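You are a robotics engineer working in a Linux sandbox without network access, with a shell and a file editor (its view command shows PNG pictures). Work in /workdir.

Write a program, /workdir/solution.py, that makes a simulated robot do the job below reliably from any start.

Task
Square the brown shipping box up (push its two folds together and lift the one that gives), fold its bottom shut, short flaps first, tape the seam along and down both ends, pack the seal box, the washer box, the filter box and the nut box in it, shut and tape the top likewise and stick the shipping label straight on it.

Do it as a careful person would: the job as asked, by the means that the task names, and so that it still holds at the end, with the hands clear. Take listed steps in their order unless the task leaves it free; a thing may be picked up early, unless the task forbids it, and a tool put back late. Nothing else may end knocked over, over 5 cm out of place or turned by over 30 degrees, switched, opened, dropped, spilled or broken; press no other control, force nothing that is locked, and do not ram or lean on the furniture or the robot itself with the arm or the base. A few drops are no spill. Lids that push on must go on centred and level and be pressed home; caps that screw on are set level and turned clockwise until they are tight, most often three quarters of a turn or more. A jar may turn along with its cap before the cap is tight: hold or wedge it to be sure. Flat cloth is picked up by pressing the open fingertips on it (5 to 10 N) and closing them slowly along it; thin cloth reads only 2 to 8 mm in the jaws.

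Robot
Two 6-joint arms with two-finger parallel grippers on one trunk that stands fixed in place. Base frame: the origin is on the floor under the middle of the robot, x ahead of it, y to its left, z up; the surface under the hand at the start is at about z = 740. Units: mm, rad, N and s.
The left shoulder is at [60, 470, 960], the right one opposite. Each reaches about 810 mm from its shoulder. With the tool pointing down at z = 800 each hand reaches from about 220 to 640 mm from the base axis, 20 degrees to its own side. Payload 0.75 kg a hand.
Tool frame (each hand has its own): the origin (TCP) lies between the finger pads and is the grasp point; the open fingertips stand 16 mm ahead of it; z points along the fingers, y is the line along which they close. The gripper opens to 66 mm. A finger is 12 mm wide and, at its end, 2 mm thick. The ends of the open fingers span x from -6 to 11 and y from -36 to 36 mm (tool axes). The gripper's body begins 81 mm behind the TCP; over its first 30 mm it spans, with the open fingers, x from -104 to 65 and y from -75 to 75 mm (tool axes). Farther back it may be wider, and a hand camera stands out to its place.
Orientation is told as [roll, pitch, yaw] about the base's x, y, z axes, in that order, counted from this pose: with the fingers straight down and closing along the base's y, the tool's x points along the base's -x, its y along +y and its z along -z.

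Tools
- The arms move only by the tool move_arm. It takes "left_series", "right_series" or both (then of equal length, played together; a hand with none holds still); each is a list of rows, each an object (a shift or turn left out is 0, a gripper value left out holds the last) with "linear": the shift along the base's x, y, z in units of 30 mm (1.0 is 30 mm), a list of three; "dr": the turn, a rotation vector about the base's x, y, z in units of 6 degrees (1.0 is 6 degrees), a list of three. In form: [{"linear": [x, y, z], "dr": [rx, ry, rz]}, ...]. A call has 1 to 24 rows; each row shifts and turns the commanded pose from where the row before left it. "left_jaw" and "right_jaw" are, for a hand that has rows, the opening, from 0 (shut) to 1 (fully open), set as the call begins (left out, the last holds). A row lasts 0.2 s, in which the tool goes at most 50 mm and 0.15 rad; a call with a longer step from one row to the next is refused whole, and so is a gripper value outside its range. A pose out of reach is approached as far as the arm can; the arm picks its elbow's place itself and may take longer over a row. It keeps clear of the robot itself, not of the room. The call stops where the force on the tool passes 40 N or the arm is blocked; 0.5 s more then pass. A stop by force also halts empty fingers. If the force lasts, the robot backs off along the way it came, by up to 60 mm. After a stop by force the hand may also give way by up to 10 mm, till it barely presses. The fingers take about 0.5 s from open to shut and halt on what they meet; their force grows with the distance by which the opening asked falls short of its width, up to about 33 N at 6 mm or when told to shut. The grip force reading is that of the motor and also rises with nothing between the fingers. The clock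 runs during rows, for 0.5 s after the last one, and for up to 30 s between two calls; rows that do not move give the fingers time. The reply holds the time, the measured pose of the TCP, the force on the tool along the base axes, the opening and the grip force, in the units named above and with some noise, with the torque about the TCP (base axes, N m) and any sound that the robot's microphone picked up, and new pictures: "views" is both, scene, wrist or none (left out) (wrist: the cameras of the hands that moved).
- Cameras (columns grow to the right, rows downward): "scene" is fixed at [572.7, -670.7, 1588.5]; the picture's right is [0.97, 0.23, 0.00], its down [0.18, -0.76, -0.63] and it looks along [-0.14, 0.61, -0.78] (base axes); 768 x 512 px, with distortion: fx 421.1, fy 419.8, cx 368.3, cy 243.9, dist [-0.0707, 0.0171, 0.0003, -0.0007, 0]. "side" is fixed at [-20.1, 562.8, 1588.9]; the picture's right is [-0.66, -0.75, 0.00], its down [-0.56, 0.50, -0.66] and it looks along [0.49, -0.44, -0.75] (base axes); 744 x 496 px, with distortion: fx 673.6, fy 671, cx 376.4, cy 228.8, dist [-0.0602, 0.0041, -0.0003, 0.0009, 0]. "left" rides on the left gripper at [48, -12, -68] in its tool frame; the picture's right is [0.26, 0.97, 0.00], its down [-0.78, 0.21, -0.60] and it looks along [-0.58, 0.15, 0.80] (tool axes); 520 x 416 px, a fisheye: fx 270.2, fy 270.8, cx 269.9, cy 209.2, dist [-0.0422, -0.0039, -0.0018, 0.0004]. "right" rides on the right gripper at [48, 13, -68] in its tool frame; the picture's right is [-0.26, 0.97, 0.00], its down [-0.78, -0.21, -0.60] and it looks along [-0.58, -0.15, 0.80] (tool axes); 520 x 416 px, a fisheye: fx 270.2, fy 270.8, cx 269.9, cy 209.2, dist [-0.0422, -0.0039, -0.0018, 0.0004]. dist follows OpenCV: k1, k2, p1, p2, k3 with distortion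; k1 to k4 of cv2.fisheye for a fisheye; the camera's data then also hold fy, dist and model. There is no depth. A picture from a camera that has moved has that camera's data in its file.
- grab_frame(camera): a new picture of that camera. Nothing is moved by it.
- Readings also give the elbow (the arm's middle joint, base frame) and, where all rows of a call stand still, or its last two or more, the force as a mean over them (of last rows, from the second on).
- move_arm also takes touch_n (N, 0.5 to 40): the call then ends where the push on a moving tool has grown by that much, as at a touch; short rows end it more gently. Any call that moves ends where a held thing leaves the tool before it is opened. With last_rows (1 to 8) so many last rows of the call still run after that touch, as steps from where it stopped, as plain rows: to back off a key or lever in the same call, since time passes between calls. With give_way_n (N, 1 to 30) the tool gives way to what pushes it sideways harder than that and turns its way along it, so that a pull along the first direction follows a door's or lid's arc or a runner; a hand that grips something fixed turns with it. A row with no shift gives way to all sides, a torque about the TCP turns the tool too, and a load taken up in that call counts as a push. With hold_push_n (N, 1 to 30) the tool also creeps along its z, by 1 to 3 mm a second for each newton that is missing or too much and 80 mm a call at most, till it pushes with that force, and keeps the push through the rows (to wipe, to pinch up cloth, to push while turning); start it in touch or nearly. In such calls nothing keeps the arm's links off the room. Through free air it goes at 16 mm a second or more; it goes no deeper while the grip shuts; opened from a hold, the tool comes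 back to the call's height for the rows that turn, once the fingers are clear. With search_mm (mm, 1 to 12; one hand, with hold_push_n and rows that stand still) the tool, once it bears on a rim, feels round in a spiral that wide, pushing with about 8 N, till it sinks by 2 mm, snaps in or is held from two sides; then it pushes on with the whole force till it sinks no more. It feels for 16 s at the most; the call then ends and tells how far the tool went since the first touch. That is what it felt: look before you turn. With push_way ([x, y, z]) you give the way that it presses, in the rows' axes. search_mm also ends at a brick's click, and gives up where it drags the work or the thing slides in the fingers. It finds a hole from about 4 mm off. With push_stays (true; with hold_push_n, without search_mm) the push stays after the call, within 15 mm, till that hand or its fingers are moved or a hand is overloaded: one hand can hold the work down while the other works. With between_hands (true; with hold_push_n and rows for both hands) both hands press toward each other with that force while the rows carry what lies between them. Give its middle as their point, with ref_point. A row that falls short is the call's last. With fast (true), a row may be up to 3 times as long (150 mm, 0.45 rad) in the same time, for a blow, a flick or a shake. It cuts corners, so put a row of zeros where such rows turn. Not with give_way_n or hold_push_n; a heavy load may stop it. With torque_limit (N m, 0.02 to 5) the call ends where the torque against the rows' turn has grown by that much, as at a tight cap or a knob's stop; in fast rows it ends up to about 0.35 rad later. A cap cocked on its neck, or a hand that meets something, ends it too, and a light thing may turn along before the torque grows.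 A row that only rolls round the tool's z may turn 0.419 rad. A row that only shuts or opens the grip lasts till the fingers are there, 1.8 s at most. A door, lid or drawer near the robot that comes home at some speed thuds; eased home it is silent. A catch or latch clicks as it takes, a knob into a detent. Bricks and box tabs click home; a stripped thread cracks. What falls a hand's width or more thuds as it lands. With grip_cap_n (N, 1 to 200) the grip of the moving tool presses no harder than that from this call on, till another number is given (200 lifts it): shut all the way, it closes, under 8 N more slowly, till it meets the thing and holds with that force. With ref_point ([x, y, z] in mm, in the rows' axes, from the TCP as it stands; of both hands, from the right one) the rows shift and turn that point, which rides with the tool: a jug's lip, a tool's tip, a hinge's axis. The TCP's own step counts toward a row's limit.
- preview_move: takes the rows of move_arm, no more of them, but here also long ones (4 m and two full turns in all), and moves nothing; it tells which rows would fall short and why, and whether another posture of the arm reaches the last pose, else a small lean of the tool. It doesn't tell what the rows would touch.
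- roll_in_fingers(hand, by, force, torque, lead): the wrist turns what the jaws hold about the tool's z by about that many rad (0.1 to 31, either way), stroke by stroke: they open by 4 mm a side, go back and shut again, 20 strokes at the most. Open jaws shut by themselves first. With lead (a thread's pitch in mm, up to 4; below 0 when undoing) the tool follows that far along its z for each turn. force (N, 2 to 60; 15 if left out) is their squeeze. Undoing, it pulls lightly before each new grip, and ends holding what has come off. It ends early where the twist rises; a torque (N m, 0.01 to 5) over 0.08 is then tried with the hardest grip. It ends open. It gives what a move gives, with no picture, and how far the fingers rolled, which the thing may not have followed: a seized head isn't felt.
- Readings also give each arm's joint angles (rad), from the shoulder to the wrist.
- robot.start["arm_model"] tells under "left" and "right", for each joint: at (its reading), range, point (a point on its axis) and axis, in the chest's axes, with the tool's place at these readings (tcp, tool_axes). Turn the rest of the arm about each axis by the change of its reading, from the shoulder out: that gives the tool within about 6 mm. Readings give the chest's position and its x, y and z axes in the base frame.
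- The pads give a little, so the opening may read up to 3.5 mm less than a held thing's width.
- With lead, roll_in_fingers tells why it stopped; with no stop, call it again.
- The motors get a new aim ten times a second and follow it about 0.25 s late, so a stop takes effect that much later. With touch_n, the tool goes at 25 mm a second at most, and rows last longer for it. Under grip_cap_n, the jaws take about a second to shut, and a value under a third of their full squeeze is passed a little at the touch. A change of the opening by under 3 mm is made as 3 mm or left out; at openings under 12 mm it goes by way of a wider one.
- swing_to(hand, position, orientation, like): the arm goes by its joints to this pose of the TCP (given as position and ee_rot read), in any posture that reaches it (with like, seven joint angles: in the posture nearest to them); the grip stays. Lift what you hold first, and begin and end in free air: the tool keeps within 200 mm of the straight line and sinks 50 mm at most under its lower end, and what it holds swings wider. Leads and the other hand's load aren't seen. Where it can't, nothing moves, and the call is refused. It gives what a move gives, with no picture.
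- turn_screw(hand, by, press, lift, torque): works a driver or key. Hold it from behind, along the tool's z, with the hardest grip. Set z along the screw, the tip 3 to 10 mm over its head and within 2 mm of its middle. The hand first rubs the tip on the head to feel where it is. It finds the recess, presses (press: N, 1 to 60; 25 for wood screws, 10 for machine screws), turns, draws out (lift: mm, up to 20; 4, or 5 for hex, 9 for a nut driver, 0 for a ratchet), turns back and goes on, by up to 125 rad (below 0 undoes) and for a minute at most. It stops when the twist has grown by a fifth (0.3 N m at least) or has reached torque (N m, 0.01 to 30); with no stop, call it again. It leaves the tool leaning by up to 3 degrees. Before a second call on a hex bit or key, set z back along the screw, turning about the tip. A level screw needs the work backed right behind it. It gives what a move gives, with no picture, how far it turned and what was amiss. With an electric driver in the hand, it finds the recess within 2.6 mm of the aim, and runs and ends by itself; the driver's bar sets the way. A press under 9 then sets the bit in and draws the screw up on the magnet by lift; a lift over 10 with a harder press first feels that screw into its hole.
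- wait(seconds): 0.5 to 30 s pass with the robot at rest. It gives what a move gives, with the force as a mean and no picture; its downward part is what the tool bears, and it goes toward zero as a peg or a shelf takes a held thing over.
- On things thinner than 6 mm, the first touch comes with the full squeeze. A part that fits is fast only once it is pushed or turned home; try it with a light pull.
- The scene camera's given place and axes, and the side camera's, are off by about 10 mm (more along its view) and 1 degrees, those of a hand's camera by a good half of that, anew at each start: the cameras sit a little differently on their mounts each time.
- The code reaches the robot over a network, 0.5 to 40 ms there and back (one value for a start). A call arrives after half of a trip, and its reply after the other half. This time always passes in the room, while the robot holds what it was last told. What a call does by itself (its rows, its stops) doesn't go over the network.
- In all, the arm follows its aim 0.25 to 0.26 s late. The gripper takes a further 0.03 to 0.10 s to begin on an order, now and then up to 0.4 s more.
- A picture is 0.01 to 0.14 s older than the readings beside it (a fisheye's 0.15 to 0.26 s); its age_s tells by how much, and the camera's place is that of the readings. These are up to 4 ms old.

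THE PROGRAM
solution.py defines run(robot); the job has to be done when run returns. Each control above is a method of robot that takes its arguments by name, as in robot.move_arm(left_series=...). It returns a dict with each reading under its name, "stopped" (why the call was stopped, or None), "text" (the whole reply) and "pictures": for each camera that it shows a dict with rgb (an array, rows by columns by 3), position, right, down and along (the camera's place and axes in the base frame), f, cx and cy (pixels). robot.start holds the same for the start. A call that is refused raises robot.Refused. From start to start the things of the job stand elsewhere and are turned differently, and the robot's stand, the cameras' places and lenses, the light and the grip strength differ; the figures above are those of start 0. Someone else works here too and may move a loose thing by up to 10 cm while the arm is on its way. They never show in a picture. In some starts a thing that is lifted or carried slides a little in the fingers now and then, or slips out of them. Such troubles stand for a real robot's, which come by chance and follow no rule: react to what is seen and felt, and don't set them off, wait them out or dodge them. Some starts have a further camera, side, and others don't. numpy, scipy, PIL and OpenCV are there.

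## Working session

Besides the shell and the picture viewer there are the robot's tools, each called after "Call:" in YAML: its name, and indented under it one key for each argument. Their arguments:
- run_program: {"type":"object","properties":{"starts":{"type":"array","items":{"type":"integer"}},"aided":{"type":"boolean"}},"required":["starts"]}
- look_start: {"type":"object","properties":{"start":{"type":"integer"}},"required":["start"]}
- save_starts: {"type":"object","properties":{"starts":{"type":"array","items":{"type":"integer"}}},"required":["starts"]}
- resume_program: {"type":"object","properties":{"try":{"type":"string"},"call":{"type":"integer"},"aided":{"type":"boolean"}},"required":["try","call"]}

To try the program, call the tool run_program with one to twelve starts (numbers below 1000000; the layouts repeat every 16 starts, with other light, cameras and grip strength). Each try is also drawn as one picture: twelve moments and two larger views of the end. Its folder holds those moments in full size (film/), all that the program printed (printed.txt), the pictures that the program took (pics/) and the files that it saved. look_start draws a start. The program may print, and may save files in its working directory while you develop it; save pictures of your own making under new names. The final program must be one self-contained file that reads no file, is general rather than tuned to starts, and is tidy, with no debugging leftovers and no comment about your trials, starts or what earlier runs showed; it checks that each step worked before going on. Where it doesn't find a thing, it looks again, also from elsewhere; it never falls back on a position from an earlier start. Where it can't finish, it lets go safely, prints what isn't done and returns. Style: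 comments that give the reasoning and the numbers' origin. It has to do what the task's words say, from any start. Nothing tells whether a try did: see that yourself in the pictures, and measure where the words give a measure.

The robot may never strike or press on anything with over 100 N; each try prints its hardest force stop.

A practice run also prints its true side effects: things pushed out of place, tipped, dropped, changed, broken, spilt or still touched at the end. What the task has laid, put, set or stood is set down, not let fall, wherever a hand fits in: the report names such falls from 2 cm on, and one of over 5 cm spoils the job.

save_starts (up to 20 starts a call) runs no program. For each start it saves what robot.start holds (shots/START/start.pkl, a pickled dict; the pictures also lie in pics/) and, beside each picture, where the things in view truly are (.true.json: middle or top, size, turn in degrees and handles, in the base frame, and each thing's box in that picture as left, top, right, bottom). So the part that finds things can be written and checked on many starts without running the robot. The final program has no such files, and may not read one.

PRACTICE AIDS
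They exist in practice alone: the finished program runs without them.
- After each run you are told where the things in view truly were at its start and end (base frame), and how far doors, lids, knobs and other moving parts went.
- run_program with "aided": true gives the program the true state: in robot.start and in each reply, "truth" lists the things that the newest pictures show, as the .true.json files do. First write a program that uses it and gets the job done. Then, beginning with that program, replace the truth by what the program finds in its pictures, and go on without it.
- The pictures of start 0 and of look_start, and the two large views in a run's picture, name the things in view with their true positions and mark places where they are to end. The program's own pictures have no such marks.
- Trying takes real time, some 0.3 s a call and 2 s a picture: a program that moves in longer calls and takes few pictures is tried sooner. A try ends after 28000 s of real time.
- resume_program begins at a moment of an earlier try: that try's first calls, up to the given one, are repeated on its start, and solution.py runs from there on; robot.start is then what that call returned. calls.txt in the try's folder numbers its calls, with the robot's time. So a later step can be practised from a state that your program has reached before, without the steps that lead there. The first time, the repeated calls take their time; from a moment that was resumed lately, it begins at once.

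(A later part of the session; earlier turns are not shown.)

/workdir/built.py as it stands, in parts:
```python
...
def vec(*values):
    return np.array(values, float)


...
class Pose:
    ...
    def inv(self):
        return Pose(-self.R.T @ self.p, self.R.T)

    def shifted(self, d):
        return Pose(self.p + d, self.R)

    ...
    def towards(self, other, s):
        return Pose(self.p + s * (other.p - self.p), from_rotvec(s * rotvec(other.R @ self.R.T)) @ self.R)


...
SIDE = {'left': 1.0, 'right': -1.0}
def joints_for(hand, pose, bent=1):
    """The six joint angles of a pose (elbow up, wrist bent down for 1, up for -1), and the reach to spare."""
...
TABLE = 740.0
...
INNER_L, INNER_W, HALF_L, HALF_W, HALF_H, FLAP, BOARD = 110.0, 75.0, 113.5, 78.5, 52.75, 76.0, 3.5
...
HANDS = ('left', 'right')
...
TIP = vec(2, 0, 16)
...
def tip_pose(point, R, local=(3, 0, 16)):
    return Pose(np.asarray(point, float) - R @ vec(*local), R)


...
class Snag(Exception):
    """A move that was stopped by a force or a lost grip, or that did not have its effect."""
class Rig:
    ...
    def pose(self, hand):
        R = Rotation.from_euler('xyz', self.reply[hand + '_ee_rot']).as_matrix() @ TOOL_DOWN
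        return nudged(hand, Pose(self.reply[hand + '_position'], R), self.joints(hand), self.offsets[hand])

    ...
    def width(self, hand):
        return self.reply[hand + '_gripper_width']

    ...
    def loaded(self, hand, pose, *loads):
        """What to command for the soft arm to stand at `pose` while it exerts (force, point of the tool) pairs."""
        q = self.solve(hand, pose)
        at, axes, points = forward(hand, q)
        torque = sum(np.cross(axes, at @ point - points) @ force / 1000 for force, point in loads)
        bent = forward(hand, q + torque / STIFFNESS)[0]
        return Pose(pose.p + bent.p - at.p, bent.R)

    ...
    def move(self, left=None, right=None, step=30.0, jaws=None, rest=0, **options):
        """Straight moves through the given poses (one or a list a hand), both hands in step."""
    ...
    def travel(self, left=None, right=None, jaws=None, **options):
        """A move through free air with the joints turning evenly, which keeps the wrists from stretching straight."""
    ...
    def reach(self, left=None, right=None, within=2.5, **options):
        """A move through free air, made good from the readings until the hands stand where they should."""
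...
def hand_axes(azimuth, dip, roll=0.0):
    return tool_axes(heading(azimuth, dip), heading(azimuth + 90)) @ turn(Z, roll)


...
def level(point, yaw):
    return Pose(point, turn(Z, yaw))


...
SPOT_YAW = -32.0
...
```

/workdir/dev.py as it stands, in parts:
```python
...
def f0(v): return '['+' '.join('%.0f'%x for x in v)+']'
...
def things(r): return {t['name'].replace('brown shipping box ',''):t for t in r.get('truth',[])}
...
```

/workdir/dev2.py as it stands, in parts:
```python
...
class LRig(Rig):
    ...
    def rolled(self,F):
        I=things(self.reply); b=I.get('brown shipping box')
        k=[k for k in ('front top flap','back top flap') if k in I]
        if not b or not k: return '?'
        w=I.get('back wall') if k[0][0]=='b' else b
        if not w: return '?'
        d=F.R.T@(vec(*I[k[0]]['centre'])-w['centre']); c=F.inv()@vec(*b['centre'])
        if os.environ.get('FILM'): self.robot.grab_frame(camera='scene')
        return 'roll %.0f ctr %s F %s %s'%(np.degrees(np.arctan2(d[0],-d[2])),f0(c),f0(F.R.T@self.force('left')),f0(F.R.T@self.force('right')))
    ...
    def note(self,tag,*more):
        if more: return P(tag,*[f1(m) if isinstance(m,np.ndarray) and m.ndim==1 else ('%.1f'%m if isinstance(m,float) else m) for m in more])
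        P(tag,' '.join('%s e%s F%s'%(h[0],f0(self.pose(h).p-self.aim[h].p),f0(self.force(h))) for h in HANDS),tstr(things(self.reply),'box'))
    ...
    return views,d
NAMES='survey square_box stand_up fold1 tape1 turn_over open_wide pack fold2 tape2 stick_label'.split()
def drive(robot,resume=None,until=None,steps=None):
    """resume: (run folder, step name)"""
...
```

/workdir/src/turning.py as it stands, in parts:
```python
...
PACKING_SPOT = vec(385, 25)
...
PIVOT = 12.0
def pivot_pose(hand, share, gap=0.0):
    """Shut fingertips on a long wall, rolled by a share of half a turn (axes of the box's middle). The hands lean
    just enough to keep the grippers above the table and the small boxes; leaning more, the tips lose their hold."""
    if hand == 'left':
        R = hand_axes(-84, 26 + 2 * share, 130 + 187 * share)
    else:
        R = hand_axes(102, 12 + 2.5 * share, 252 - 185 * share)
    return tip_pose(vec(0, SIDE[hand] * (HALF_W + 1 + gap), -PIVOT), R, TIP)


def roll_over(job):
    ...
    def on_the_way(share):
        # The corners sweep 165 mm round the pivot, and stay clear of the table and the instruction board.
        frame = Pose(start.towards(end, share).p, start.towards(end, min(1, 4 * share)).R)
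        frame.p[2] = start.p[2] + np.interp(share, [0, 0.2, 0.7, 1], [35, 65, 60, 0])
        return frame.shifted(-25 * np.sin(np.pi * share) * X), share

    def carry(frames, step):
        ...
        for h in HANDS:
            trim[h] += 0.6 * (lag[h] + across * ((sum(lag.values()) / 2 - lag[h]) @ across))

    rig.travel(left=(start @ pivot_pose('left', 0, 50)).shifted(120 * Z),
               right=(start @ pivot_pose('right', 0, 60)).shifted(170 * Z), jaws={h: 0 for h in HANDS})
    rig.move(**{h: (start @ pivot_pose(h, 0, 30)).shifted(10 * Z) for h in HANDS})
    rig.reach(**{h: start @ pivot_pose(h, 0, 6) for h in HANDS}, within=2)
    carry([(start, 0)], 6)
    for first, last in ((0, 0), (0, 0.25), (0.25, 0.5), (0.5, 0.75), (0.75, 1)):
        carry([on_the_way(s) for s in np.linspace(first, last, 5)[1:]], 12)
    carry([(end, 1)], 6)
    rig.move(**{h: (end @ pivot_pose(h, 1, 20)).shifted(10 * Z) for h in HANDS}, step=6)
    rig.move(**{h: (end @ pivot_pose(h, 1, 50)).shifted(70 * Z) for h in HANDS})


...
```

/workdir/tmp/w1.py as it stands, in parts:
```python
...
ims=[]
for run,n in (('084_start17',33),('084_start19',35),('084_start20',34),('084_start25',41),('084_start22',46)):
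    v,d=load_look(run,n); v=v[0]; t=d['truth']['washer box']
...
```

```bash
cd /workdir && cat > tmp/t1.py <<'E'
import sys; sys.path.insert(0,'/workdir')
from dev2 import *
from turning import *
start=level([400,-45,TABLE+127],SPOT_YAW); end=level([*PACKING_SPOT, TABLE + HALF_H + 2 * PIVOT - 1], SPOT_YAW)
class R0(Rig):
    def __init__(s): pass
    def solve(s,h,p): return joints_for(h,p,1)[0]
r=R0()
for share in np.linspace(0,1,17):
    frame = Pose(start.towards(end, share).p, start.R); frame.p[2] = start.p[2] + np.interp(share, [0, 0.2, 0.7, 1], [35, 65, 60, 0]); frame=frame.shifted(-25 * np.sin(np.pi * share) * X)
    o='%.2f'%share
    for h in HANDS:
        p=frame@pivot_pose(h,share); l=r.loaded(h,p,(-SIDE[h]*11*frame.R[:,1],TIP))
        o+=' %s %s sp%.0f d%s'%(h[0],f0(np.degrees(joints_for(h,l)[0])),joints_for(h,l)[1],f0(frame.R.T@(l@TIP-p@TIP)))
    print(o)
E
./py tmp/t1.py
```

```text
0.00 l [35 50 65 69 76 119] sp66 d[-14 -45 4] r [36 22 136 142 62 85] sp326 d[0 6 7]
0.06 l [35 47 68 69 76 107] sp72 d[-14 -44 4] r [37 20 137 143 60 74] sp328 d[1 6 7]
0.12 l [34 45 70 69 76 95] sp78 d[-14 -43 4] r [39 18 137 143 58 64] sp330 d[1 6 7]
0.19 l [34 43 72 69 76 84] sp84 d[-13 -42 4] r [40 16 137 144 56 53] sp332 d[1 5 7]
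0.25 l [34 42 74 69 76 71] sp89 d[-13 -41 4] r [41 15 138 146 55 41] sp332 d[1 5 7]
0.31 l [34 41 76 69 76 59] sp95 d[-13 -40 4] r [42 15 138 147 55 29] sp332 d[2 5 7]
0.38 l [34 40 78 69 75 46] sp99 d[-12 -39 4] r [44 15 137 148 54 17] sp331 d[2 5 7]
0.44 l [33 39 79 69 75 34] sp103 d[-12 -39 4] r [44 15 137 149 54 5] sp329 d[2 5 7]
0.50 l [33 39 80 68 75 22] sp106 d[-12 -38 4] r [45 16 136 150 53 -7] sp327 d[2 6 7]
0.56 l [33 38 81 68 76 10] sp108 d[-11 -38 4] r [46 16 136 150 52 -18] sp324 d[2 6 7]
0.62 l [32 38 81 68 76 -2] sp110 d[-11 -38 4] r [46 16 135 151 52 -30] sp320 d[2 6 8]
0.69 l [32 38 82 68 76 -14] sp110 d[-11 -37 4] r [47 17 134 151 51 -41] sp316 d[2 6 8]
0.75 l [31 39 82 68 76 -27] sp111 d[-10 -37 4] r [47 19 133 152 52 -54] sp311 d[2 6 8]
0.81 l [30 40 82 68 76 -41] sp112 d[-10 -37 4] r [47 22 132 153 53 -66] sp305 d[2 6 8]
0.88 l [30 41 82 68 76 -54] sp111 d[-10 -37 4] r [47 25 130 153 54 -79] sp298 d[2 6 9]
0.94 l [29 43 82 67 75 -67] sp111 d[-9 -38 3] r [47 27 129 154 55 -91] sp291 d[2 6 9]
1.00 l [29 45 81 67 75 -80] sp109 d[-9 -38 3] r [47 30 127 154 56 -103] sp283 d[2 7 9]
```

```bash
cd /workdir && cat > solution.py <<'E'
import sys,os; sys.path.insert(0,'/workdir')
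from dev2 import *
import inspect,turning,main
src=inspect.getsource(turning.roll_over).replace("(0.5, 0.75), (0.75, 1)):","(0.5,0.7),*[(0.7+0.02*k,0.72+0.02*k) for k in range(9)],(0.88,1)):").replace("last, 5)","last, 5 if last-first>0.1 else 2)")
exec(src,turning.__dict__)
old=LRig.rolled
def rolled(self,F):
    I=things(self.reply); o=old(self,F)
    return o+' '+' '.join('%s%s'%(k[:2],f0(F.inv()@vec(*I[k]['centre']))) for k in ('back wall',) if k in I)+' w%.1f %.1f'%(self.width('left'),self.width('right'))+' '.join('%s=%.0f'%(k[0]+k.split()[1][0],I[k]['now']) for k in I if 'top flap' in k)
LRig.rolled=rolled
def run(robot): drive(robot,resume=('084_start19','turn_over'),until='open_wide')
E
```

```text
(no output)
```

Call:
resume_program:
  try: "084_start19"
  call: 304
  aided: true

```text
start 19: the program ran to its end; ended at 489 s after 32 calls; force stops 1, the hardest at 40 N; side effects: none; picture: runs/087_start19/film.png
truly, at the start (base frame, mm): brown shipping box middle [445.0, 50.0, 742.0], turned -110.0 degrees; seal box middle [622.0, 430.0, 764.0], turned 164.0 degrees; brown shipping box inside top [403.0, 65.0, 818.0], turned -110.0 degrees; washer box middle [592.0, 334.0, 766.0], turned 159.0 degrees; filter box middle [499.0, 470.0, 763.0], turned 161.0 degrees; nut box middle [468.0, 375.0, 765.0], turned 165.0 degrees; shipping label middle [482.0, -448.0, 821.0], turned -96.0 degrees; brown shipping box back bottom flap middle [311.0, -61.0, 751.0], turned to 0.0 degrees (shut 90.0, open 0.0); brown shipping box back wall middle [395.0, -91.0, 751.0], turned to 178.0 degrees (shut 90.0, open 0.0); brown shipping box back top flap middle [478.0, -121.0, 751.0], turned to 0.0 degrees (shut 90.0, open 0.0); brown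 shipping box front bottom flap middle [361.0, 80.0, 742.0], turned to 0.0 degrees (shut 90.0, open 0.0); brown shipping box left bottom flap middle [377.0, 112.0, 748.0], turned to 0.0 degrees (shut 90.0, open 0.0); brown shipping box left wall middle [457.0, 83.0, 748.0], turned to 2.0 degrees (shut 90.0, open 0.0); brown shipping box front top flap middle [529.0, 21.0, 742.0], turned to 0.0 degrees (shut 90.0, open 0.0); brown shipping box left top flap middle [537.0, 55.0, 748.0], turned to 0.0 degrees (shut 90.0, open 0.0); red tape gun middle [456.0, -310.0, 775.0], turned -6.0 degrees
truly, at the end (base frame, mm): brown shipping box middle [350.0, -24.0, 792.0], turned 147.0 degrees; seal box middle [622.0, 430.0, 764.0], turned 164.0 degrees; brown shipping box inside top [392.0, 40.0, 748.0], turned 147.0 degrees; washer box middle [592.0, 334.0, 766.0], turned 159.0 degrees; filter box middle [499.0, 470.0, 763.0], turned 161.0 degrees; nut box middle [468.0, 375.0, 765.0], turned 165.0 degrees; shipping label middle [482.0, -448.0, 821.0], turned -96.0 degrees; brown shipping box right top flap middle [295.0, 103.0, 877.0], turned to 0.0 degrees (shut 90.0, open 0.0); brown shipping box back top flap middle [428.0, 107.0, 881.0], turned to 1.4 degrees (shut 90.0, open 0.0); brown shipping box front top flap middle [350.0, -24.0, 881.0], turned to 1.3 degrees (shut 90.0, open 0.0); brown shipping box right wall middle [296.0, 103.0, 792.0], turned to 87.4 degrees (shut 90.0, open 0.0); brown shipping box left top flap middle [483.0, -19.0, 877.0], turned to -0.0 degrees (shut 90.0, open 0.0); brown shipping box back wall middle [428.0, 108.0, 792.0], turned to 92.6 degrees (shut 90.0, open 0.0); brown shipping box right bottom flap middle [328.0, 83.0, 746.0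], turned to 89.9 degrees (shut 90.0, open 0.0); brown shipping box back bottom flap middle [408.0, 76.0, 742.0], turned to 90.1 degrees (shut 90.0, open 0.0); brown shipping box left wall middle [483.0, -19.0, 792.0], turned to 87.4 degrees (shut 90.0, open 0.0)
truly, parts that move: brown shipping box back bottom flap turns from 90 (shut) to 0 (open) degrees: 0 at the start, 0 to 90.3 on the way, 90.1 at the end; brown shipping box back wall turns from 90 (shut) to 0 (open) degrees: 178 at the start, 92.6 to 178 on the way, 92.6 at the end; brown shipping box back top flap turns from 90 (shut) to 0 (open) degrees: 0 at the start, 0 to 7.9 on the way, 1.4 at the end; brown shipping box front bottom flap turns from 90 (shut) to 0 (open) degrees: 0 at the start, 0 to 90.3 on the way, 90.2 at the end; brown shipping box left bottom flap turns from 90 (shut) to 0 (open) degrees: 0 at the start, 0 to 90 on the way, 89.9 at the end; brown shipping box left wall turns from 90 (shut) to 0 (open) degrees: 2 at the start, 2 to 87.4 on the way, 87.4 at the end; brown shipping box front top flap turns from 90 (shut) to 0 (open) degrees: 0 at the start, -1.3 to 4.5 on the way, 1.3 at the end; brown shipping box left top flap turns from 90 (shut) to 0 (open) degrees: 0 at the start, 0 to 0 on the way, -0 at the end
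```

```bash
cd /workdir && cut -c1-170 runs/087_start19/log.txt
```

```text
=== turn_over t441 n1
s 0.00 [-1.2 -2.8 -1.2] [-0.7 -0.1 -0.8] roll -0 ctr [-3 -70 1] F [4 14 -3] [-2 -20 1] ba[0 83 1] w0.0 0.0ft=-1 bt=1
s 0.00 [-0.0 -2.4 2.1] [-1.5 0.5 0.2] roll 0 ctr [-3 -70 -0] F [-0 12 -5] [2 -5 -8] ba[2 83 -8] w0.0 0.0ft=-1 bt=1
s 0.25 [-5.3 -2.2 -2.6] [-2.0 2.5 3.6] roll 44 ctr [-11 -73 -8] F [12 13 -3] [4 -6 -6] ba[-7 81 -3] w0.0 0.0ft=-1 bt=1
s 0.50 [0.0 -1.8 -2.6] [2.2 2.1 3.0] roll 87 ctr [-18 -74 -16] F [10 14 -3] [-1 -20 0] ba[-18 80 -12] w0.0 0.0ft=-1 bt=1
s 0.70 [4.8 1.9 0.4] [-4.4 3.1 1.0] roll 123 ctr [-9 -77 -22] F [3 12 -3] [1 -20 2] ba[-25 76 -23] w0.0 0.0bt=1 ft=-1
s 0.72 [-0.4 -0.1 -4.6] [-2.3 1.0 0.3] roll 126 ctr [-11 -74 -22] F [-11 11 1] [1 -19 2] ba[-25 79 -18] w0.0 0.0bt=1 ft=-1
s 0.74 [-0.5 -0.6 -2.2] [-1.3 0.4 0.2] roll 131 ctr [-10 -74 -23] F [-4 11 2] [1 -20 3] ba[-26 80 -20] w0.0 0.0bt=1 ft=-1
s 0.76 [-0.2 -0.7 1.5] [-0.4 0.6 0.3] roll 133 ctr [-11 -74 -23] F [-1 11 1] [1 -20 3] ba[-24 79 -25] w0.0 0.0bt=1 ft=-1
s 0.78 [0.1 -0.2 0.5] [2.0 0.7 0.1] roll 138 ctr [-12 -74 -24] F [-3 11 1] [1 -20 4] ba[-23 80 -25] w0.0 0.0bt=1 ft=-1
s 0.80 [0.5 -0.5 0.2] [3.0 0.5 -1.2] roll 141 ctr [-12 -74 -23] F [-9 10 2] [-1 -20 3] ba[-21 80 -26] w0.0 0.0bt=1 ft=-1
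s 0.82 [-2.0 0.1 -1.2] [1.8 1.2 0.1] roll 145 ctr [-10 -74 -24] F [-9 10 2] [-2 -19 5] ba[-17 80 -26] w0.0 0.0bt=1 ft=-1 rt=0
s 0.84 [0.4 0.1 -0.1] [0.9 1.0 -1.0] roll 148 ctr [-10 -73 -24] F [-0 11 2] [-2 -19 4] ba[-15 81 -27] w0.0 0.0bt=1 ft=-1 rt=0
s 0.86 [0.0 -1.2 -0.9] [-0.6 -0.1 -0.4] roll 152 ctr [-7 -72 -25] F [-9 11 2] [-2 -20 3] ba[-14 81 -27] w0.0 0.0bt=1 ft=-1 rt=0
s 0.88 [-0.2 -0.9 0.1] [-0.7 0.5 0.8] roll 155 ctr [-7 -73 -26] F [-9 10 2] [-1 -20 4] ba[-13 81 -28] w0.0 0.0bt=1 ft=-1 rt=0
s 1.00 [-0.8 1.3 -3.0] [-1.6 0.9 -1.8] roll -180 ctr [0 -74 -69] F [-9 9 4] [-1 -20 5] ba[-10 79 -73] w0.0 0.0bt=8 ft=4 lt=-0 rt=0
   STOP ('turn_over', 61) stopped in row 9 (right hand): the force on the tool passed its limit  {'left': '[21 51 79 68 76 -84]', 'right': '[47 34 125 157 57 -101]'}
  see#1 the box q0.92 n165 [-40 50 -1 0 0 -1 87 -0 0 2 2] | [350 -24 792] y147.0 t90 c87 bb=90 rb=90
   top [389.9 38.0 844.7] -34.2
=== open_wide t489 n32
```

```bash
cd /workdir && cat > solution.py <<'E'
import sys,os; sys.path.insert(0,'/workdir')
from dev2 import *
import inspect,turning,main
src=inspect.getsource(turning.roll_over)
a=src.index("    for first, last in"); b=src.index("    carry([(end, 1)], 6)")
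src=src[:a]+'''
    def at(s,dz):
        f,_=on_the_way(s); f.p[2]=start.p[2]+60+dz; return f,s
    carry([on_the_way(0)],12)
    carry([on_the_way(s) for s in (.05,.1,.15,.2)],12)
    for dz in (-25,0,-25,0): carry([at(.2,dz)],12)
    for a,b in ((.2,.5),(.5,.7),(.7,.8),(.8,.9),(.9,1),(1,.7),(.7,1)): carry([at(s,0) for s in np.linspace(a,b,5)[1:]],12)
    for dz in (-30,-60,0,-60): carry([at(1,dz)],12)
'''+src[b:]
exec(src,turning.__dict__)
old=LRig.rolled
def rolled(self,F):
    I=things(self.reply); o=old(self,F)
    return o+' '+' '.join('%s%s'%(k[:2],f0(F.inv()@vec(*I[k]['centre']))) for k in ('back wall',) if k in I)+' z%.0f t%.1f'%(F.p[2],self.reply['t'])
LRig.rolled=rolled
def run(robot): drive(robot,resume=('084_start19','turn_over'),until='open_wide')
E
```

```text
(no output)
```

Call:
resume_program:
  try: "084_start19"
  call: 304
  aided: true

```text
start 19: the program ran to its end; ended at 488 s after 28 calls; force stops 0; side effects: none; picture: runs/088_start19/film.png
truly, at the start (base frame, mm): brown shipping box middle [445.0, 50.0, 742.0], turned -110.0 degrees; seal box middle [622.0, 430.0, 764.0], turned 164.0 degrees; brown shipping box inside top [403.0, 65.0, 818.0], turned -110.0 degrees; washer box middle [592.0, 334.0, 766.0], turned 159.0 degrees; filter box middle [499.0, 470.0, 763.0], turned 161.0 degrees; nut box middle [468.0, 375.0, 765.0], turned 165.0 degrees; shipping label middle [482.0, -448.0, 821.0], turned -96.0 degrees; brown shipping box back bottom flap middle [311.0, -61.0, 751.0], turned to 0.0 degrees (shut 90.0, open 0.0); brown shipping box back wall middle [395.0, -91.0, 751.0], turned to 178.0 degrees (shut 90.0, open 0.0); brown shipping box back top flap middle [478.0, -121.0, 751.0],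 turned to 0.0 degrees (shut 90.0, open 0.0); brown shipping box front bottom flap middle [361.0, 80.0, 742.0], turned to 0.0 degrees (shut 90.0, open 0.0); brown shipping box left bottom flap middle [377.0, 112.0, 748.0], turned to 0.0 degrees (shut 90.0, open 0.0); brown shipping box left wall middle [457.0, 83.0, 748.0], turned to 2.0 degrees (shut 90.0, open 0.0); brown shipping box front top flap middle [529.0, 21.0, 742.0], turned to 0.0 degrees (shut 90.0, open 0.0); brown shipping box left top flap middle [537.0, 55.0, 748.0], turned to 0.0 degrees (shut 90.0, open 0.0); red tape gun middle [456.0, -310.0, 775.0], turned -6.0 degrees
truly, at the end (base frame, mm): brown shipping box middle [357.0, -72.0, 792.0], turned 145.0 degrees; seal box middle [622.0, 430.0, 764.0], turned 164.0 degrees; brown shipping box inside top [401.0, -9.0, 748.0], turned 145.0 degrees; washer box middle [592.0, 334.0, 766.0], turned 159.0 degrees; filter box middle [499.0, 470.0, 763.0], turned 161.0 degrees; nut box middle [468.0, 375.0, 765.0], turned 165.0 degrees; shipping label middle [482.0, -448.0, 821.0], turned -96.0 degrees; brown shipping box right top flap middle [306.0, 56.0, 877.0], turned to 0.0 degrees (shut 90.0, open 0.0); brown shipping box front top flap middle [357.0, -72.0, 881.0], turned to 1.2 degrees (shut 90.0, open 0.0); brown shipping box back top flap middle [436.0, 53.0, 881.0], turned to 9.0 degrees (shut 90.0, open 0.0); brown shipping box left top flap middle [490.0, -71.0, 877.0], turned to 0.7 degrees (shut 90.0, open 0.0); brown shipping box right wall middle [306.0, 57.0, 792.0], turned to 87.4 degrees (shut 90.0, open 0.0); brown shipping box back wall middle [439.0, 58.0, 792.0], turned to 92.6 degrees (shut 90.0, open 0.0); brown shipping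 box right bottom flap middle [339.0, 36.0, 746.0], turned to 89.9 degrees (shut 90.0, open 0.0); brown shipping box left wall middle [490.0, -71.0, 792.0], turned to 87.4 degrees (shut 90.0, open 0.0); brown shipping box back bottom flap middle [418.0, 26.0, 742.0], turned to 90.1 degrees (shut 90.0, open 0.0)
truly, parts that move: brown shipping box back bottom flap turns from 90 (shut) to 0 (open) degrees: 0 at the start, 0 to 90.3 on the way, 90.1 at the end; brown shipping box back wall turns from 90 (shut) to 0 (open) degrees: 178 at the start, 92.6 to 178 on the way, 92.6 at the end; brown shipping box back top flap turns from 90 (shut) to 0 (open) degrees: 0 at the start, 0 to 23.1 on the way, 9 at the end; brown shipping box front bottom flap turns from 90 (shut) to 0 (open) degrees: 0 at the start, 0 to 90.3 on the way, 90.2 at the end; brown shipping box left bottom flap turns from 90 (shut) to 0 (open) degrees: 0 at the start, 0 to 90 on the way, 89.9 at the end; brown shipping box left wall turns from 90 (shut) to 0 (open) degrees: 2 at the start, 2 to 87.4 on the way, 87.4 at the end; brown shipping box front top flap turns from 90 (shut) to 0 (open) degrees: 0 at the start, -0.9 to 8 on the way, 1.2 at the end; brown shipping box left top flap turns from 90 (shut) to 0 (open) degrees: 0 at the start, 0 to 0.7 on the way, 0.7 at the end
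```

```bash
cd /workdir && cut -c1-170 runs/088_start19/log.txt
```

```text
=== turn_over t441 n1
s 0.00 [-2.5 -3.1 -2.6] [-1.9 -0.4 -1.7] roll 0 ctr [-2 -70 1] F [3 13 -4] [-1 -20 7] ba[1 84 1] z865 t457.0
s 0.00 [-1.2 -2.1 -0.3] [0.2 1.1 0.0] roll 0 ctr [-4 -71 -1] F [6 12 -5] [2 -5 -8] ba[2 82 -7] z900 t458.2
s 0.20 [-3.8 -1.7 -2.7] [-2.8 3.2 4.6] roll 35 ctr [-7 -74 -8] F [12 14 -4] [2 -6 -7] ba[-4 81 -4] z930 t461.1
s 0.20 [-0.5 -4.4 -3.9] [-1.7 0.1 -7.4] roll 34 ctr [-8 -70 4] F [1 14 3] [0 -19 8] ba[-6 83 5] z900 t462.2
s 0.20 [-0.7 -3.0 -0.0] [0.4 1.6 4.1] roll 34 ctr [-10 -72 -7] F [-1 13 -4] [2 -5 -8] ba[-7 81 -6] z925 t463.2
s 0.20 [0.4 -2.7 -1.0] [0.5 1.7 -7.1] roll 34 ctr [-10 -72 4] F [2 14 3] [-0 -19 10] ba[-7 81 4] z900 t464.3
s 0.20 [-2.5 -1.6 0.7] [-0.1 3.3 7.0] roll 34 ctr [-11 -74 -10] F [-1 11 -4] [3 -5 -8] ba[-6 79 -7] z925 t465.5
s 0.50 [2.7 -0.3 3.5] [0.9 4.0 3.3] roll 87 ctr [-16 -76 -17] F [7 13 -5] [1 -16 -5] ba[-19 78 -18] z925 t469.2
s 0.70 [5.5 2.4 0.8] [-3.4 3.1 2.1] roll 122 ctr [-9 -76 -22] F [-1 11 -5] [1 -21 2] ba[-25 76 -23] z925 t472.2
s 0.80 [-1.6 1.3 -7.7] [2.3 1.9 3.5] roll 140 ctr [-13 -73 -55] F [-10 11 2] [-1 -21 2] ba[-20 81 -47] z925 t474.3
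s 0.90 [3.8 15.1 -2.6] [-1.1 -3.2 -4.0] roll -180 ctr [34 -95 -79] F [-8 4 1] [-0 -11 1] ba[17 47 -135] z925 t476.4
s 1.00 [4.4 19.5 -2.8] [-2.9 -7.3 -4.0] roll -178 ctr [37 -93 -77] F [-10 2 1] [0 -12 2] ba[20 47 -138] z925 t478.6
  see#1 the box q0.89 n180 [-7 12 -1 0 -0 -3 87 1 1 3 9] | [357 -72 792] y145.0 t90 c87 bb=90 rb=90 bt=9
   top [397.4 -11.5 844.8] -35.7
=== open_wide t488 n28
```

```bash
cd /workdir && python3 - <<'E'
p='src/turning.py'; s=open(p).read()
s=s.replace("130 + 187 * share","94 + 168 * share").replace("252 - 185 * share","266 - 168 * share")
open(p,'w').write(s)
E
grep -n "168" src/turning.py; cat > solution.py <<'E'
import sys,os; sys.path.insert(0,'/workdir')
from dev2 import *
import inspect,turning,main
old=LRig.rolled
def rolled(self,F):
    I=things(self.reply); o=old(self,F)
    return o+' '+' '.join('%s%s'%(k[:2],f0(F.inv()@vec(*I[k]['centre']))) for k in ('back wall',) if k in I)+' z%.0f t%.1f'%(F.p[2],self.reply['t'])
LRig.rolled=rolled
def run(robot): drive(robot,resume=('084_start19','turn_over'),until='open_wide')
E
```

```text
13:        R = hand_axes(-84, 26 + 2 * share, 94 + 168 * share)
15:        R = hand_axes(102, 12 + 2.5 * share, 266 - 168 * share)
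```

Call:
resume_program:
  try: "084_start19"
  call: 304
  aided: true

```text
start 19: the program ran to its end; ended at 483 s after 23 calls; force stops 1, the hardest at 40 N; side effects: none; picture: runs/089_start19/film.png
truly, at the start (base frame, mm): brown shipping box middle [445.0, 50.0, 742.0], turned -110.0 degrees; seal box middle [622.0, 430.0, 764.0], turned 164.0 degrees; brown shipping box inside top [403.0, 65.0, 818.0], turned -110.0 degrees; washer box middle [592.0, 334.0, 766.0], turned 159.0 degrees; filter box middle [499.0, 470.0, 763.0], turned 161.0 degrees; nut box middle [468.0, 375.0, 765.0], turned 165.0 degrees; shipping label middle [482.0, -448.0, 821.0], turned -96.0 degrees; brown shipping box back bottom flap middle [311.0, -61.0, 751.0], turned to 0.0 degrees (shut 90.0, open 0.0); brown shipping box back wall middle [395.0, -91.0, 751.0], turned to 178.0 degrees (shut 90.0, open 0.0); brown shipping box back top flap middle [478.0, -121.0, 751.0], turned to 0.0 degrees (shut 90.0, open 0.0); brown shipping box front bottom flap middle [361.0, 80.0, 742.0], turned to 0.0 degrees (shut 90.0, open 0.0); brown shipping box left bottom flap middle [377.0, 112.0, 748.0], turned to 0.0 degrees (shut 90.0, open 0.0); brown shipping box left wall middle [457.0, 83.0, 748.0], turned to 2.0 degrees (shut 90.0, open 0.0); brown shipping box front top flap middle [529.0, 21.0, 742.0], turned to 0.0 degrees (shut 90.0, open 0.0); brown shipping box left top flap middle [537.0, 55.0, 748.0], turned to 0.0 degrees (shut 90.0, open 0.0); red tape gun middle [456.0, -310.0, 775.0], turned -6.0 degrees
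truly, at the end (base frame, mm): brown shipping box middle [355.0, -31.0, 792.0], turned 152.0 degrees; seal box middle [622.0, 430.0, 764.0], turned 164.0 degrees; brown shipping box inside top [391.0, 36.0, 748.0], turned 152.0 degrees; washer box middle [592.0, 334.0, 766.0], turned 159.0 degrees; filter box middle [499.0, 470.0, 763.0], turned 161.0 degrees; nut box middle [468.0, 375.0, 765.0], turned 165.0 degrees; shipping label middle [482.0, -448.0, 821.0], turned -96.0 degrees; brown shipping box right top flap middle [289.0, 90.0, 877.0], turned to 0.1 degrees (shut 90.0, open 0.0); brown shipping box back top flap middle [421.0, 107.0, 881.0], turned to 1.0 degrees (shut 90.0, open 0.0); brown shipping box front top flap middle [355.0, -31.0, 881.0], turned to 1.4 degrees (shut 90.0, open 0.0); brown shipping box right wall middle [289.0, 90.0, 792.0], turned to 87.4 degrees (shut 90.0, open 0.0); brown shipping box left top flap middle [487.0, -14.0, 877.0], turned to -0.1 degrees (shut 90.0, open 0.0); brown shipping box back wall middle [421.0, 107.0, 792.0], turned to 92.6 degrees (shut 90.0, open 0.0); brown shipping box right bottom flap middle [324.0, 74.0, 746.0], turned to 89.9 degrees (shut 90.0, open 0.0); brown shipping box back bottom flap middle [403.0, 74.0, 742.0], turned to 90.2 degrees (shut 90.0, open 0.0); brown shipping box left wall middle [487.0, -14.0, 792.0], turned to 87.4 degrees (shut 90.0, open 0.0)
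truly, parts that move: brown shipping box back bottom flap turns from 90 (shut) to 0 (open) degrees: 0 at the start, 0 to 90.3 on the way, 90.2 at the end; brown shipping box back wall turns from 90 (shut) to 0 (open) degrees: 178 at the start, 92.6 to 178 on the way, 92.6 at the end; brown shipping box back top flap turns from 90 (shut) to 0 (open) degrees: 0 at the start, 0 to 1.5 on the way, 1 at the end; brown shipping box front bottom flap turns from 90 (shut) to 0 (open) degrees: 0 at the start, 0 to 90.3 on the way, 90.2 at the end; brown shipping box left bottom flap turns from 90 (shut) to 0 (open) degrees: 0 at the start, 0 to 90 on the way, 89.9 at the end; brown shipping box left wall turns from 90 (shut) to 0 (open) degrees: 2 at the start, 2 to 87.4 on the way, 87.4 at the end; brown shipping box front top flap turns from 90 (shut) to 0 (open) degrees: 0 at the start, 0 to 5.8 on the way, 1.4 at the end; brown shipping box left top flap turns from 90 (shut) to 0 (open) degrees: 0 at the start, -0.1 to 0 on the way, -0.1 at the end
```

```bash
cd /workdir && cut -c1-170 runs/$(ls runs | tail -1)/log.txt
```

```text
=== turn_over t441 n1
s 0.00 [-0.7 -0.3 -3.2] [-2.1 1.0 -0.1] roll 0 ctr [-1 -72 1] F [-9 12 -0] [-1 -17 -4] ba[-5 82 1] z865 t457.1
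s 0.00 [-0.1 -0.7 1.9] [-2.4 0.7 0.2] roll 0 ctr [-1 -71 1] F [-3 11 -5] [2 -5 -7] ba[-6 81 -9] z900 t458.9
s 0.25 [-4.8 -2.8 -1.0] [1.7 0.9 2.6] roll 40 ctr [-13 -71 -6] F [13 13 -3] [1 -6 -7] ba[-2 82 -4] z930 t461.9
s 0.50 [-1.4 -3.0 -3.6] [-0.3 1.6 3.5] roll 80 ctr [-16 -72 -14] F [12 14 -3] [-2 -21 2] ba[-15 81 -8] z927 t464.8
s 0.75 [2.5 -1.0 -2.2] [0.8 2.9 -0.6] roll 120 ctr [-15 -75 -20] F [-7 11 2] [-1 -20 3] ba[-20 78 -19] z915 t467.9
s 1.00 [1.1 2.0 -2.8] [-6.4 1.8 -2.0] roll 180 ctr [1 -70 -73] F [-11 10 1] [-1 -19 4] ba[-20 82 -60] z865 t470.9
   STOP ('carry', 34) stopped in row 8 (right hand): the force on the tool passed its limit  {'left': '[21 48 78 69 78 -28]', 'right': '[47 33 126 157 56 -70]'}
  see#1 the box q0.93 n173 [-39 46 -1 0 0 4 88 -0 0 2 1] | [355 -31 792] y152.0 t90 c87 bb=90 rb=90
   top [388.8 33.8 844.7] -28.7
=== open_wide t483 n23
```

```bash
cd /workdir && cp src/turning.py old/turning_halfturn.py && cat > tmp/q1.py <<'E'
from turning import *
import turning
def pv(hand, share, gap=0.0):
    R = hand_axes(-84, 27, 130 + 95 * share) if hand == 'left' else hand_axes(102, 14, 252 - 93 * share)
    return tip_pose(vec(0, SIDE[hand] * (HALF_W + 1 + gap), 0), R, TIP)
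def roll_over(job):
    rig=job.rig
    P0=job.box.top.shifted(-(HALF_H+PIVOT)*Z); P2=level([*PACKING_SPOT, TABLE + HALF_H + PIVOT - 1], SPOT_YAW)
    P1=level([*((P0.p+P2.p)[:2]/2-[15,0]),TABLE+HALF_L-1],SPOT_YAW)
    rig.travel(left=(P0 @ pv('left', 0, 50)).shifted(120 * Z), right=(P0 @ pv('right', 0, 60)).shifted(170 * Z), jaws={h: 0 for h in HANDS})
    rig.move(**{h: (P0 @ pv(h, 0, 30)).shifted(10 * Z) for h in HANDS})
    for start,end,zs in ((P0,P1,[150,178,178,165,130]),(P1,P2,[135,150,150,135,95])):
        trim = {h: np.zeros(3) for h in HANDS}
        def on_the_way(share):
            frame = start.towards(end, share); frame.p[2]=TABLE+np.interp(share,[0,.25,.5,.75,1],zs); return frame,share
        def carry(frames, step):
            frame, share = frames[-1]
            across = frame.R[:, 1]
            rig.move(**{h: [rig.loaded(h, f @ pv(h, s), (-SIDE[h] * 11 * across, TIP)).shifted(trim[h]) for f, s in frames] for h in HANDS}, step=step)
            lag = {h: frame @ pv(h, share) @ TIP - rig.pose(h) @ TIP for h in HANDS}
            rig.note('s %.2f' % share, frame.R.T @ lag['left'], frame.R.T @ lag['right'], rig.rolled(frame))
            if (lag['left'] - lag['right']) @ across > 25:
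                raise Snag('the box is not between the fingertips')
            for h in HANDS:
                trim[h] += 0.6 * (lag[h] + across * ((sum(lag.values()) / 2 - lag[h]) @ across))
        rig.reach(**{h: start @ pv(h, 0, 6) for h in HANDS}, within=2)
        carry([(start, 0)], 6)
        for first, last in ((0, 0), (0, 0.5), (0.5, 0.75), (0.75,1)):
            carry([on_the_way(s) for s in np.linspace(first, last, 5)[1:]], 12)
        carry([(end, 1)], 6)
        rig.move(**{h: (end @ pv(h, 1, 20)).shifted(10 * Z) for h in HANDS}, step=6)
    rig.move(**{h: (end @ pv(h, 1, 50)).shifted(70 * Z) for h in HANDS})
turning.roll_over=roll_over
E
sed -i 's/^import inspect,turning,main/sys.path.insert(0,"\/workdir\/tmp"); import main,q1/' solution.py
```

```text
(no output)
```

Call:
resume_program:
  try: "084_start19"
  call: 304
  aided: true

```text
start 19: the program ran to its end; ended at 499 s after 31 calls; force stops 1, the hardest at 42 N; side effects: none; picture: runs/090_start19/film.png
truly, at the start (base frame, mm): brown shipping box middle [445.0, 50.0, 742.0], turned -110.0 degrees; seal box middle [622.0, 430.0, 764.0], turned 164.0 degrees; brown shipping box inside top [403.0, 65.0, 818.0], turned -110.0 degrees; washer box middle [592.0, 334.0, 766.0], turned 159.0 degrees; filter box middle [499.0, 470.0, 763.0], turned 161.0 degrees; nut box middle [468.0, 375.0, 765.0], turned 165.0 degrees; shipping label middle [482.0, -448.0, 821.0], turned -96.0 degrees; brown shipping box back bottom flap middle [311.0, -61.0, 751.0], turned to 0.0 degrees (shut 90.0, open 0.0); brown shipping box back wall middle [395.0, -91.0, 751.0], turned to 178.0 degrees (shut 90.0, open 0.0); brown shipping box back top flap middle [478.0, -121.0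, 751.0], turned to 0.0 degrees (shut 90.0, open 0.0); brown shipping box front bottom flap middle [361.0, 80.0, 742.0], turned to 0.0 degrees (shut 90.0, open 0.0); brown shipping box left bottom flap middle [377.0, 112.0, 748.0], turned to 0.0 degrees (shut 90.0, open 0.0); brown shipping box left wall middle [457.0, 83.0, 748.0], turned to 2.0 degrees (shut 90.0, open 0.0); brown shipping box front top flap middle [529.0, 21.0, 742.0], turned to 0.0 degrees (shut 90.0, open 0.0); brown shipping box left top flap middle [537.0, 55.0, 748.0], turned to 0.0 degrees (shut 90.0, open 0.0); red tape gun middle [456.0, -310.0, 775.0], turned -6.0 degrees
truly, at the end (base frame, mm): brown shipping box middle [349.0, -36.0, 792.0], turned 151.0 degrees; seal box middle [622.0, 430.0, 764.0], turned 164.0 degrees; brown shipping box inside top [387.0, 31.0, 748.0], turned 151.0 degrees; washer box middle [592.0, 334.0, 766.0], turned 159.0 degrees; filter box middle [499.0, 470.0, 763.0], turned 161.0 degrees; nut box middle [468.0, 375.0, 765.0], turned 165.0 degrees; shipping label middle [482.0, -448.0, 821.0], turned -96.0 degrees; brown shipping box right top flap middle [287.0, 87.0, 877.0], turned to 0.0 degrees (shut 90.0, open 0.0); brown shipping box back top flap middle [419.0, 100.0, 881.0], turned to 1.2 degrees (shut 90.0, open 0.0); brown shipping box front top flap middle [349.0, -36.0, 881.0], turned to 0.3 degrees (shut 90.0, open 0.0); brown shipping box right wall middle [287.0, 88.0, 792.0], turned to 87.4 degrees (shut 90.0, open 0.0); brown shipping box left top flap middle [481.0, -22.0, 877.0], turned to 1.3 degrees (shut 90.0, open 0.0); brown shipping box back wall middle [419.0, 101.0, 792.0], turned to 92.6 degrees (shut 90.0, open 0.0); brown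 shipping box right bottom flap middle [321.0, 70.0, 746.0], turned to 89.9 degrees (shut 90.0, open 0.0); brown shipping box back bottom flap middle [400.0, 68.0, 742.0], turned to 90.1 degrees (shut 90.0, open 0.0); brown shipping box left wall middle [481.0, -22.0, 792.0], turned to 87.4 degrees (shut 90.0, open 0.0)
truly, parts that move: brown shipping box back bottom flap turns from 90 (shut) to 0 (open) degrees: 0 at the start, 0 to 90.3 on the way, 90.1 at the end; brown shipping box back wall turns from 90 (shut) to 0 (open) degrees: 178 at the start, 92.6 to 178 on the way, 92.6 at the end; brown shipping box back top flap turns from 90 (shut) to 0 (open) degrees: 0 at the start, 0 to 1.5 on the way, 1.2 at the end; brown shipping box front bottom flap turns from 90 (shut) to 0 (open) degrees: 0 at the start, 0 to 90.3 on the way, 90.2 at the end; brown shipping box left bottom flap turns from 90 (shut) to 0 (open) degrees: 0 at the start, 0 to 90 on the way, 89.9 at the end; brown shipping box left wall turns from 90 (shut) to 0 (open) degrees: 2 at the start, 2 to 87.4 on the way, 87.4 at the end; brown shipping box front top flap turns from 90 (shut) to 0 (open) degrees: 0 at the start, 0 to 0.8 on the way, 0.3 at the end; brown shipping box left top flap turns from 90 (shut) to 0 (open) degrees: 0 at the start, 0 to 1.3 on the way, 1.3 at the end
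```

```bash
cd /workdir && cut -c1-170 runs/$(ls runs | tail -1)/log.txt
```

```text
=== turn_over t441 n1
s 0.00 [-2.0 -2.6 -1.6] [-5.5 0.0 -1.7] roll -0 ctr [0 -71 13] F [-0 13 -2] [-0 -20 -1] ba[0 83 13] z853 t456.8
s 0.00 [-0.4 -2.3 1.2] [1.0 0.7 2.6] roll 0 ctr [-7 -71 9] F [1 12 -5] [1 -6 -8] ba[-0 82 4] z890 t458.7
s 0.50 [-4.3 -2.7 -1.8] [3.1 2.3 3.4] roll 44 ctr [-17 -73 2] F [7 14 -3] [1 -20 -1] ba[-8 81 6] z918 t461.6
s 0.75 [0.4 -3.2 -0.2] [-1.6 1.4 -1.2] roll 66 ctr [-14 -73 2] F [12 15 -4] [-1 -22 3] ba[-15 81 0] z905 t463.8
s 1.00 [0.7 -0.8 -4.9] [-0.5 2.8 -0.9] roll 88 ctr [-14 -75 -3] F [2 12 1] [-1 -20 4] ba[-18 79 0] z870 t465.9
s 1.00 [1.2 -2.5 -0.1] [3.4 0.9 -5.3] roll 90 ctr [-18 -72 2] F [-9 12 2] [0 -20 6] ba[-20 81 0] z852 t467.4
s 0.00 [-1.6 -2.6 -3.8] [-2.3 0.5 -0.9] roll 90 ctr [-14 -71 2] F [11 16 -5] [-1 -22 6] ba[-14 82 2] z852 t476.3
s 0.00 [-0.7 -1.8 -2.4] [-0.3 1.7 2.6] roll 90 ctr [-16 -72 -2] F [6 13 -5] [3 -5 -9] ba[-17 82 3] z875 t477.9
s 0.50 [1.2 -1.9 -2.1] [0.1 3.0 2.6] roll 133 ctr [-13 -74 -12] F [3 13 -4] [0 -20 2] ba[-23 79 -9] z890 t480.8
s 0.75 [-2.1 -3.3 -5.1] [2.6 1.2 -1.9] roll 156 ctr [-12 -72 -11] F [-9 11 2] [-1 -21 4] ba[-17 81 -13] z875 t483.0
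s 1.00 [-2.3 -0.4 -3.0] [1.5 3.2 -0.6] roll 178 ctr [-6 -76 -14] F [-8 10 3] [-1 -19 5] ba[-11 78 -20] z835 t485.1
   STOP ('turn_over', 61) stopped in row 6 (right hand): the force on the tool passed its limit  {'left': '[22 52 79 70 77 6]', 'right': '[46 38 126 154 59 -9]'}
  see#1 the box q0.92 n171 [-39 39 -1 0 0 3 88 -0 2 1 1] | [349 -36 792] y151.0 t90 c87 bb=90 rb=90
   top [384.7 28.4 844.6] -30.2
=== open_wide t499 n31
```

```bash
cd /workdir && python3 - <<'E'
p='tmp/q1.py'; s=open(p).read()
s=s.replace("def pv(hand, share, gap=0.0):\n","STAGE=[0]\ndef pv(hand, share, gap=0.0):\n    share+=STAGE[0]\n").replace("hand_axes(-84, 27,","hand_axes(-84, 26+share,").replace("hand_axes(102, 14,","hand_axes(102, 12.5+share,")
s=s.replace("        trim = {h","        STAGE[0]=int(start is P1)\n        trim = {h")
open(p,'w').write(s)
E
```

```text
(no output)
```

Call:
resume_program:
  try: "084_start19"
  call: 304
  aided: true

```text
start 19: the program ran to its end; ended at 496 s after 31 calls; force stops 0; side effects: none; picture: runs/091_start19/film.png
truly, at the start (base frame, mm): brown shipping box middle [445.0, 50.0, 742.0], turned -110.0 degrees; seal box middle [622.0, 430.0, 764.0], turned 164.0 degrees; brown shipping box inside top [403.0, 65.0, 818.0], turned -110.0 degrees; washer box middle [592.0, 334.0, 766.0], turned 159.0 degrees; filter box middle [499.0, 470.0, 763.0], turned 161.0 degrees; nut box middle [468.0, 375.0, 765.0], turned 165.0 degrees; shipping label middle [482.0, -448.0, 821.0], turned -96.0 degrees; brown shipping box back bottom flap middle [311.0, -61.0, 751.0], turned to 0.0 degrees (shut 90.0, open 0.0); brown shipping box back wall middle [395.0, -91.0, 751.0], turned to 178.0 degrees (shut 90.0, open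 0.0); brown shipping box back top flap middle [478.0, -121.0, 751.0], turned to 0.0 degrees (shut 90.0, open 0.0); brown shipping box front bottom flap middle [361.0, 80.0, 742.0], turned to 0.0 degrees (shut 90.0, open 0.0); brown shipping box left bottom flap middle [377.0, 112.0, 748.0], turned to 0.0 degrees (shut 90.0, open 0.0); brown shipping box left wall middle [457.0, 83.0, 748.0], turned to 2.0 degrees (shut 90.0, open 0.0); brown shipping box front top flap middle [529.0, 21.0, 742.0], turned to 0.0 degrees (shut 90.0, open 0.0); brown shipping box left top flap middle [537.0, 55.0, 748.0], turned to 0.0 degrees (shut 90.0, open 0.0); red tape gun middle [456.0, -310.0, 775.0], turned -6.0 degrees
truly, at the end (base frame, mm): brown shipping box middle [339.0, -39.0, 792.0], turned 148.0 degrees; seal box middle [622.0, 430.0, 764.0], turned 164.0 degrees; brown shipping box inside top [380.0, 26.0, 748.0], turned 148.0 degrees; washer box middle [592.0, 334.0, 766.0], turned 159.0 degrees; filter box middle [499.0, 470.0, 763.0], turned 161.0 degrees; nut box middle [468.0, 375.0, 765.0], turned 165.0 degrees; shipping label middle [482.0, -448.0, 821.0], turned -96.0 degrees; brown shipping box front top flap middle [339.0, -39.0, 881.0], turned to -0.9 degrees (shut 90.0, open 0.0); brown shipping box right top flap middle [282.0, 87.0, 877.0], turned to 0.0 degrees (shut 90.0, open 0.0); brown shipping box back top flap middle [415.0, 94.0, 881.0], turned to 1.0 degrees (shut 90.0, open 0.0); brown shipping box left top flap middle [471.0, -31.0, 877.0], turned to 1.1 degrees (shut 90.0, open 0.0); brown shipping box right wall middle [282.0, 87.0, 792.0], turned to 87.4 degrees (shut 90.0, open 0.0); brown shipping box back wall middle [415.0, 95.0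, 792.0], turned to 92.6 degrees (shut 90.0, open 0.0); brown shipping box left wall middle [472.0, -31.0, 792.0], turned to 87.4 degrees (shut 90.0, open 0.0); brown shipping box right bottom flap middle [316.0, 68.0, 746.0], turned to 89.9 degrees (shut 90.0, open 0.0); brown shipping box front bottom flap middle [359.0, -7.0, 742.0], turned to 90.2 degrees (shut 90.0, open 0.0)
truly, parts that move: brown shipping box back bottom flap turns from 90 (shut) to 0 (open) degrees: 0 at the start, 0 to 90.3 on the way, 90.1 at the end; brown shipping box back wall turns from 90 (shut) to 0 (open) degrees: 178 at the start, 92.6 to 178 on the way, 92.6 at the end; brown shipping box back top flap turns from 90 (shut) to 0 (open) degrees: 0 at the start, 0 to 1.5 on the way, 1 at the end; brown shipping box front bottom flap turns from 90 (shut) to 0 (open) degrees: 0 at the start, 0 to 90.3 on the way, 90.2 at the end; brown shipping box left bottom flap turns from 90 (shut) to 0 (open) degrees: 0 at the start, 0 to 90 on the way, 89.9 at the end; brown shipping box left wall turns from 90 (shut) to 0 (open) degrees: 2 at the start, 2 to 87.4 on the way, 87.4 at the end; brown shipping box front top flap turns from 90 (shut) to 0 (open) degrees: 0 at the start, -1 to 0.8 on the way, -0.9 at the end; brown shipping box left top flap turns from 90 (shut) to 0 (open) degrees: 0 at the start, 0 to 1.1 on the way, 1.1 at the end
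```

```bash
cd /workdir && cut -c1-170 runs/$(ls runs | tail -1)/log.txt
```

```text
=== turn_over t441 n1
s 0.00 [-3.2 -2.8 -2.3] [-1.9 -0.2 -1.4] roll 0 ctr [-5 -71 13] F [4 14 -4] [-2 -21 3] ba[-0 84 13] z853 t456.7
s 0.00 [-2.6 -2.6 -1.9] [-1.4 0.5 1.0] roll -0 ctr [-5 -71 11] F [7 13 -4] [2 -6 -8] ba[2 83 8] z890 t458.5
s 0.50 [-4.2 -2.6 -1.8] [-0.5 2.1 4.1] roll 44 ctr [-14 -72 1] F [10 14 -3] [0 -16 -7] ba[-9 82 6] z918 t461.4
s 0.75 [0.2 -3.6 0.5] [-1.0 1.2 -1.8] roll 66 ctr [-15 -73 3] F [13 15 -5] [-1 -19 3] ba[-15 81 -1] z905 t463.6
s 1.00 [1.3 -1.0 -5.4] [0.1 2.8 -0.9] roll 88 ctr [-16 -74 -3] F [1 13 4] [-1 -20 5] ba[-19 79 0] z870 t465.7
s 1.00 [-0.4 -2.1 -1.5] [2.6 1.2 -5.6] roll 90 ctr [-18 -73 2] F [-10 12 3] [-1 -21 8] ba[-19 80 0] z852 t467.1
s 0.00 [0.5 -3.9 2.8] [-2.8 -0.4 -0.4] roll 90 ctr [-14 -72 2] F [0 14 -3] [-1 -22 3] ba[-19 82 0] z852 t473.6
s 0.00 [-1.3 -3.5 2.0] [0.4 0.3 2.1] roll 91 ctr [-17 -72 -2] F [-1 13 -5] [1 -7 -8] ba[-17 81 -3] z875 t475.4
s 0.50 [2.3 2.2 -2.6] [0.3 2.9 4.4] roll 134 ctr [-15 -76 -14] F [0 12 -2] [-1 -20 1] ba[-29 77 -7] z890 t478.3
s 0.75 [-2.0 -0.5 -4.9] [0.5 0.7 -0.7] roll 156 ctr [-10 -72 -12] F [1 13 2] [-1 -19 4] ba[-14 81 -11] z875 t480.4
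s 1.00 [-0.5 -1.6 -0.6] [-2.1 0.9 -1.1] roll 178 ctr [-2 -73 -14] F [1 14 3] [-1 -20 5] ba[-11 80 -19] z835 t482.6
s 1.00 [-2.1 -2.0 -2.7] [0.5 0.1 -3.3] roll 180 ctr [-5 -71 -12] F [-9 11 4] [0 -21 9] ba[-10 82 -12] z804 t484.3
  see#1 the box q0.87 n199 [-5 -6 -1 0 -0 -2 87 -0 1 1 1] | [339 -39 792] y148.0 t90 c87 fb=90 rb=90
   top [377.1 22.4 844.3] -33.6
=== open_wide t496 n31
```

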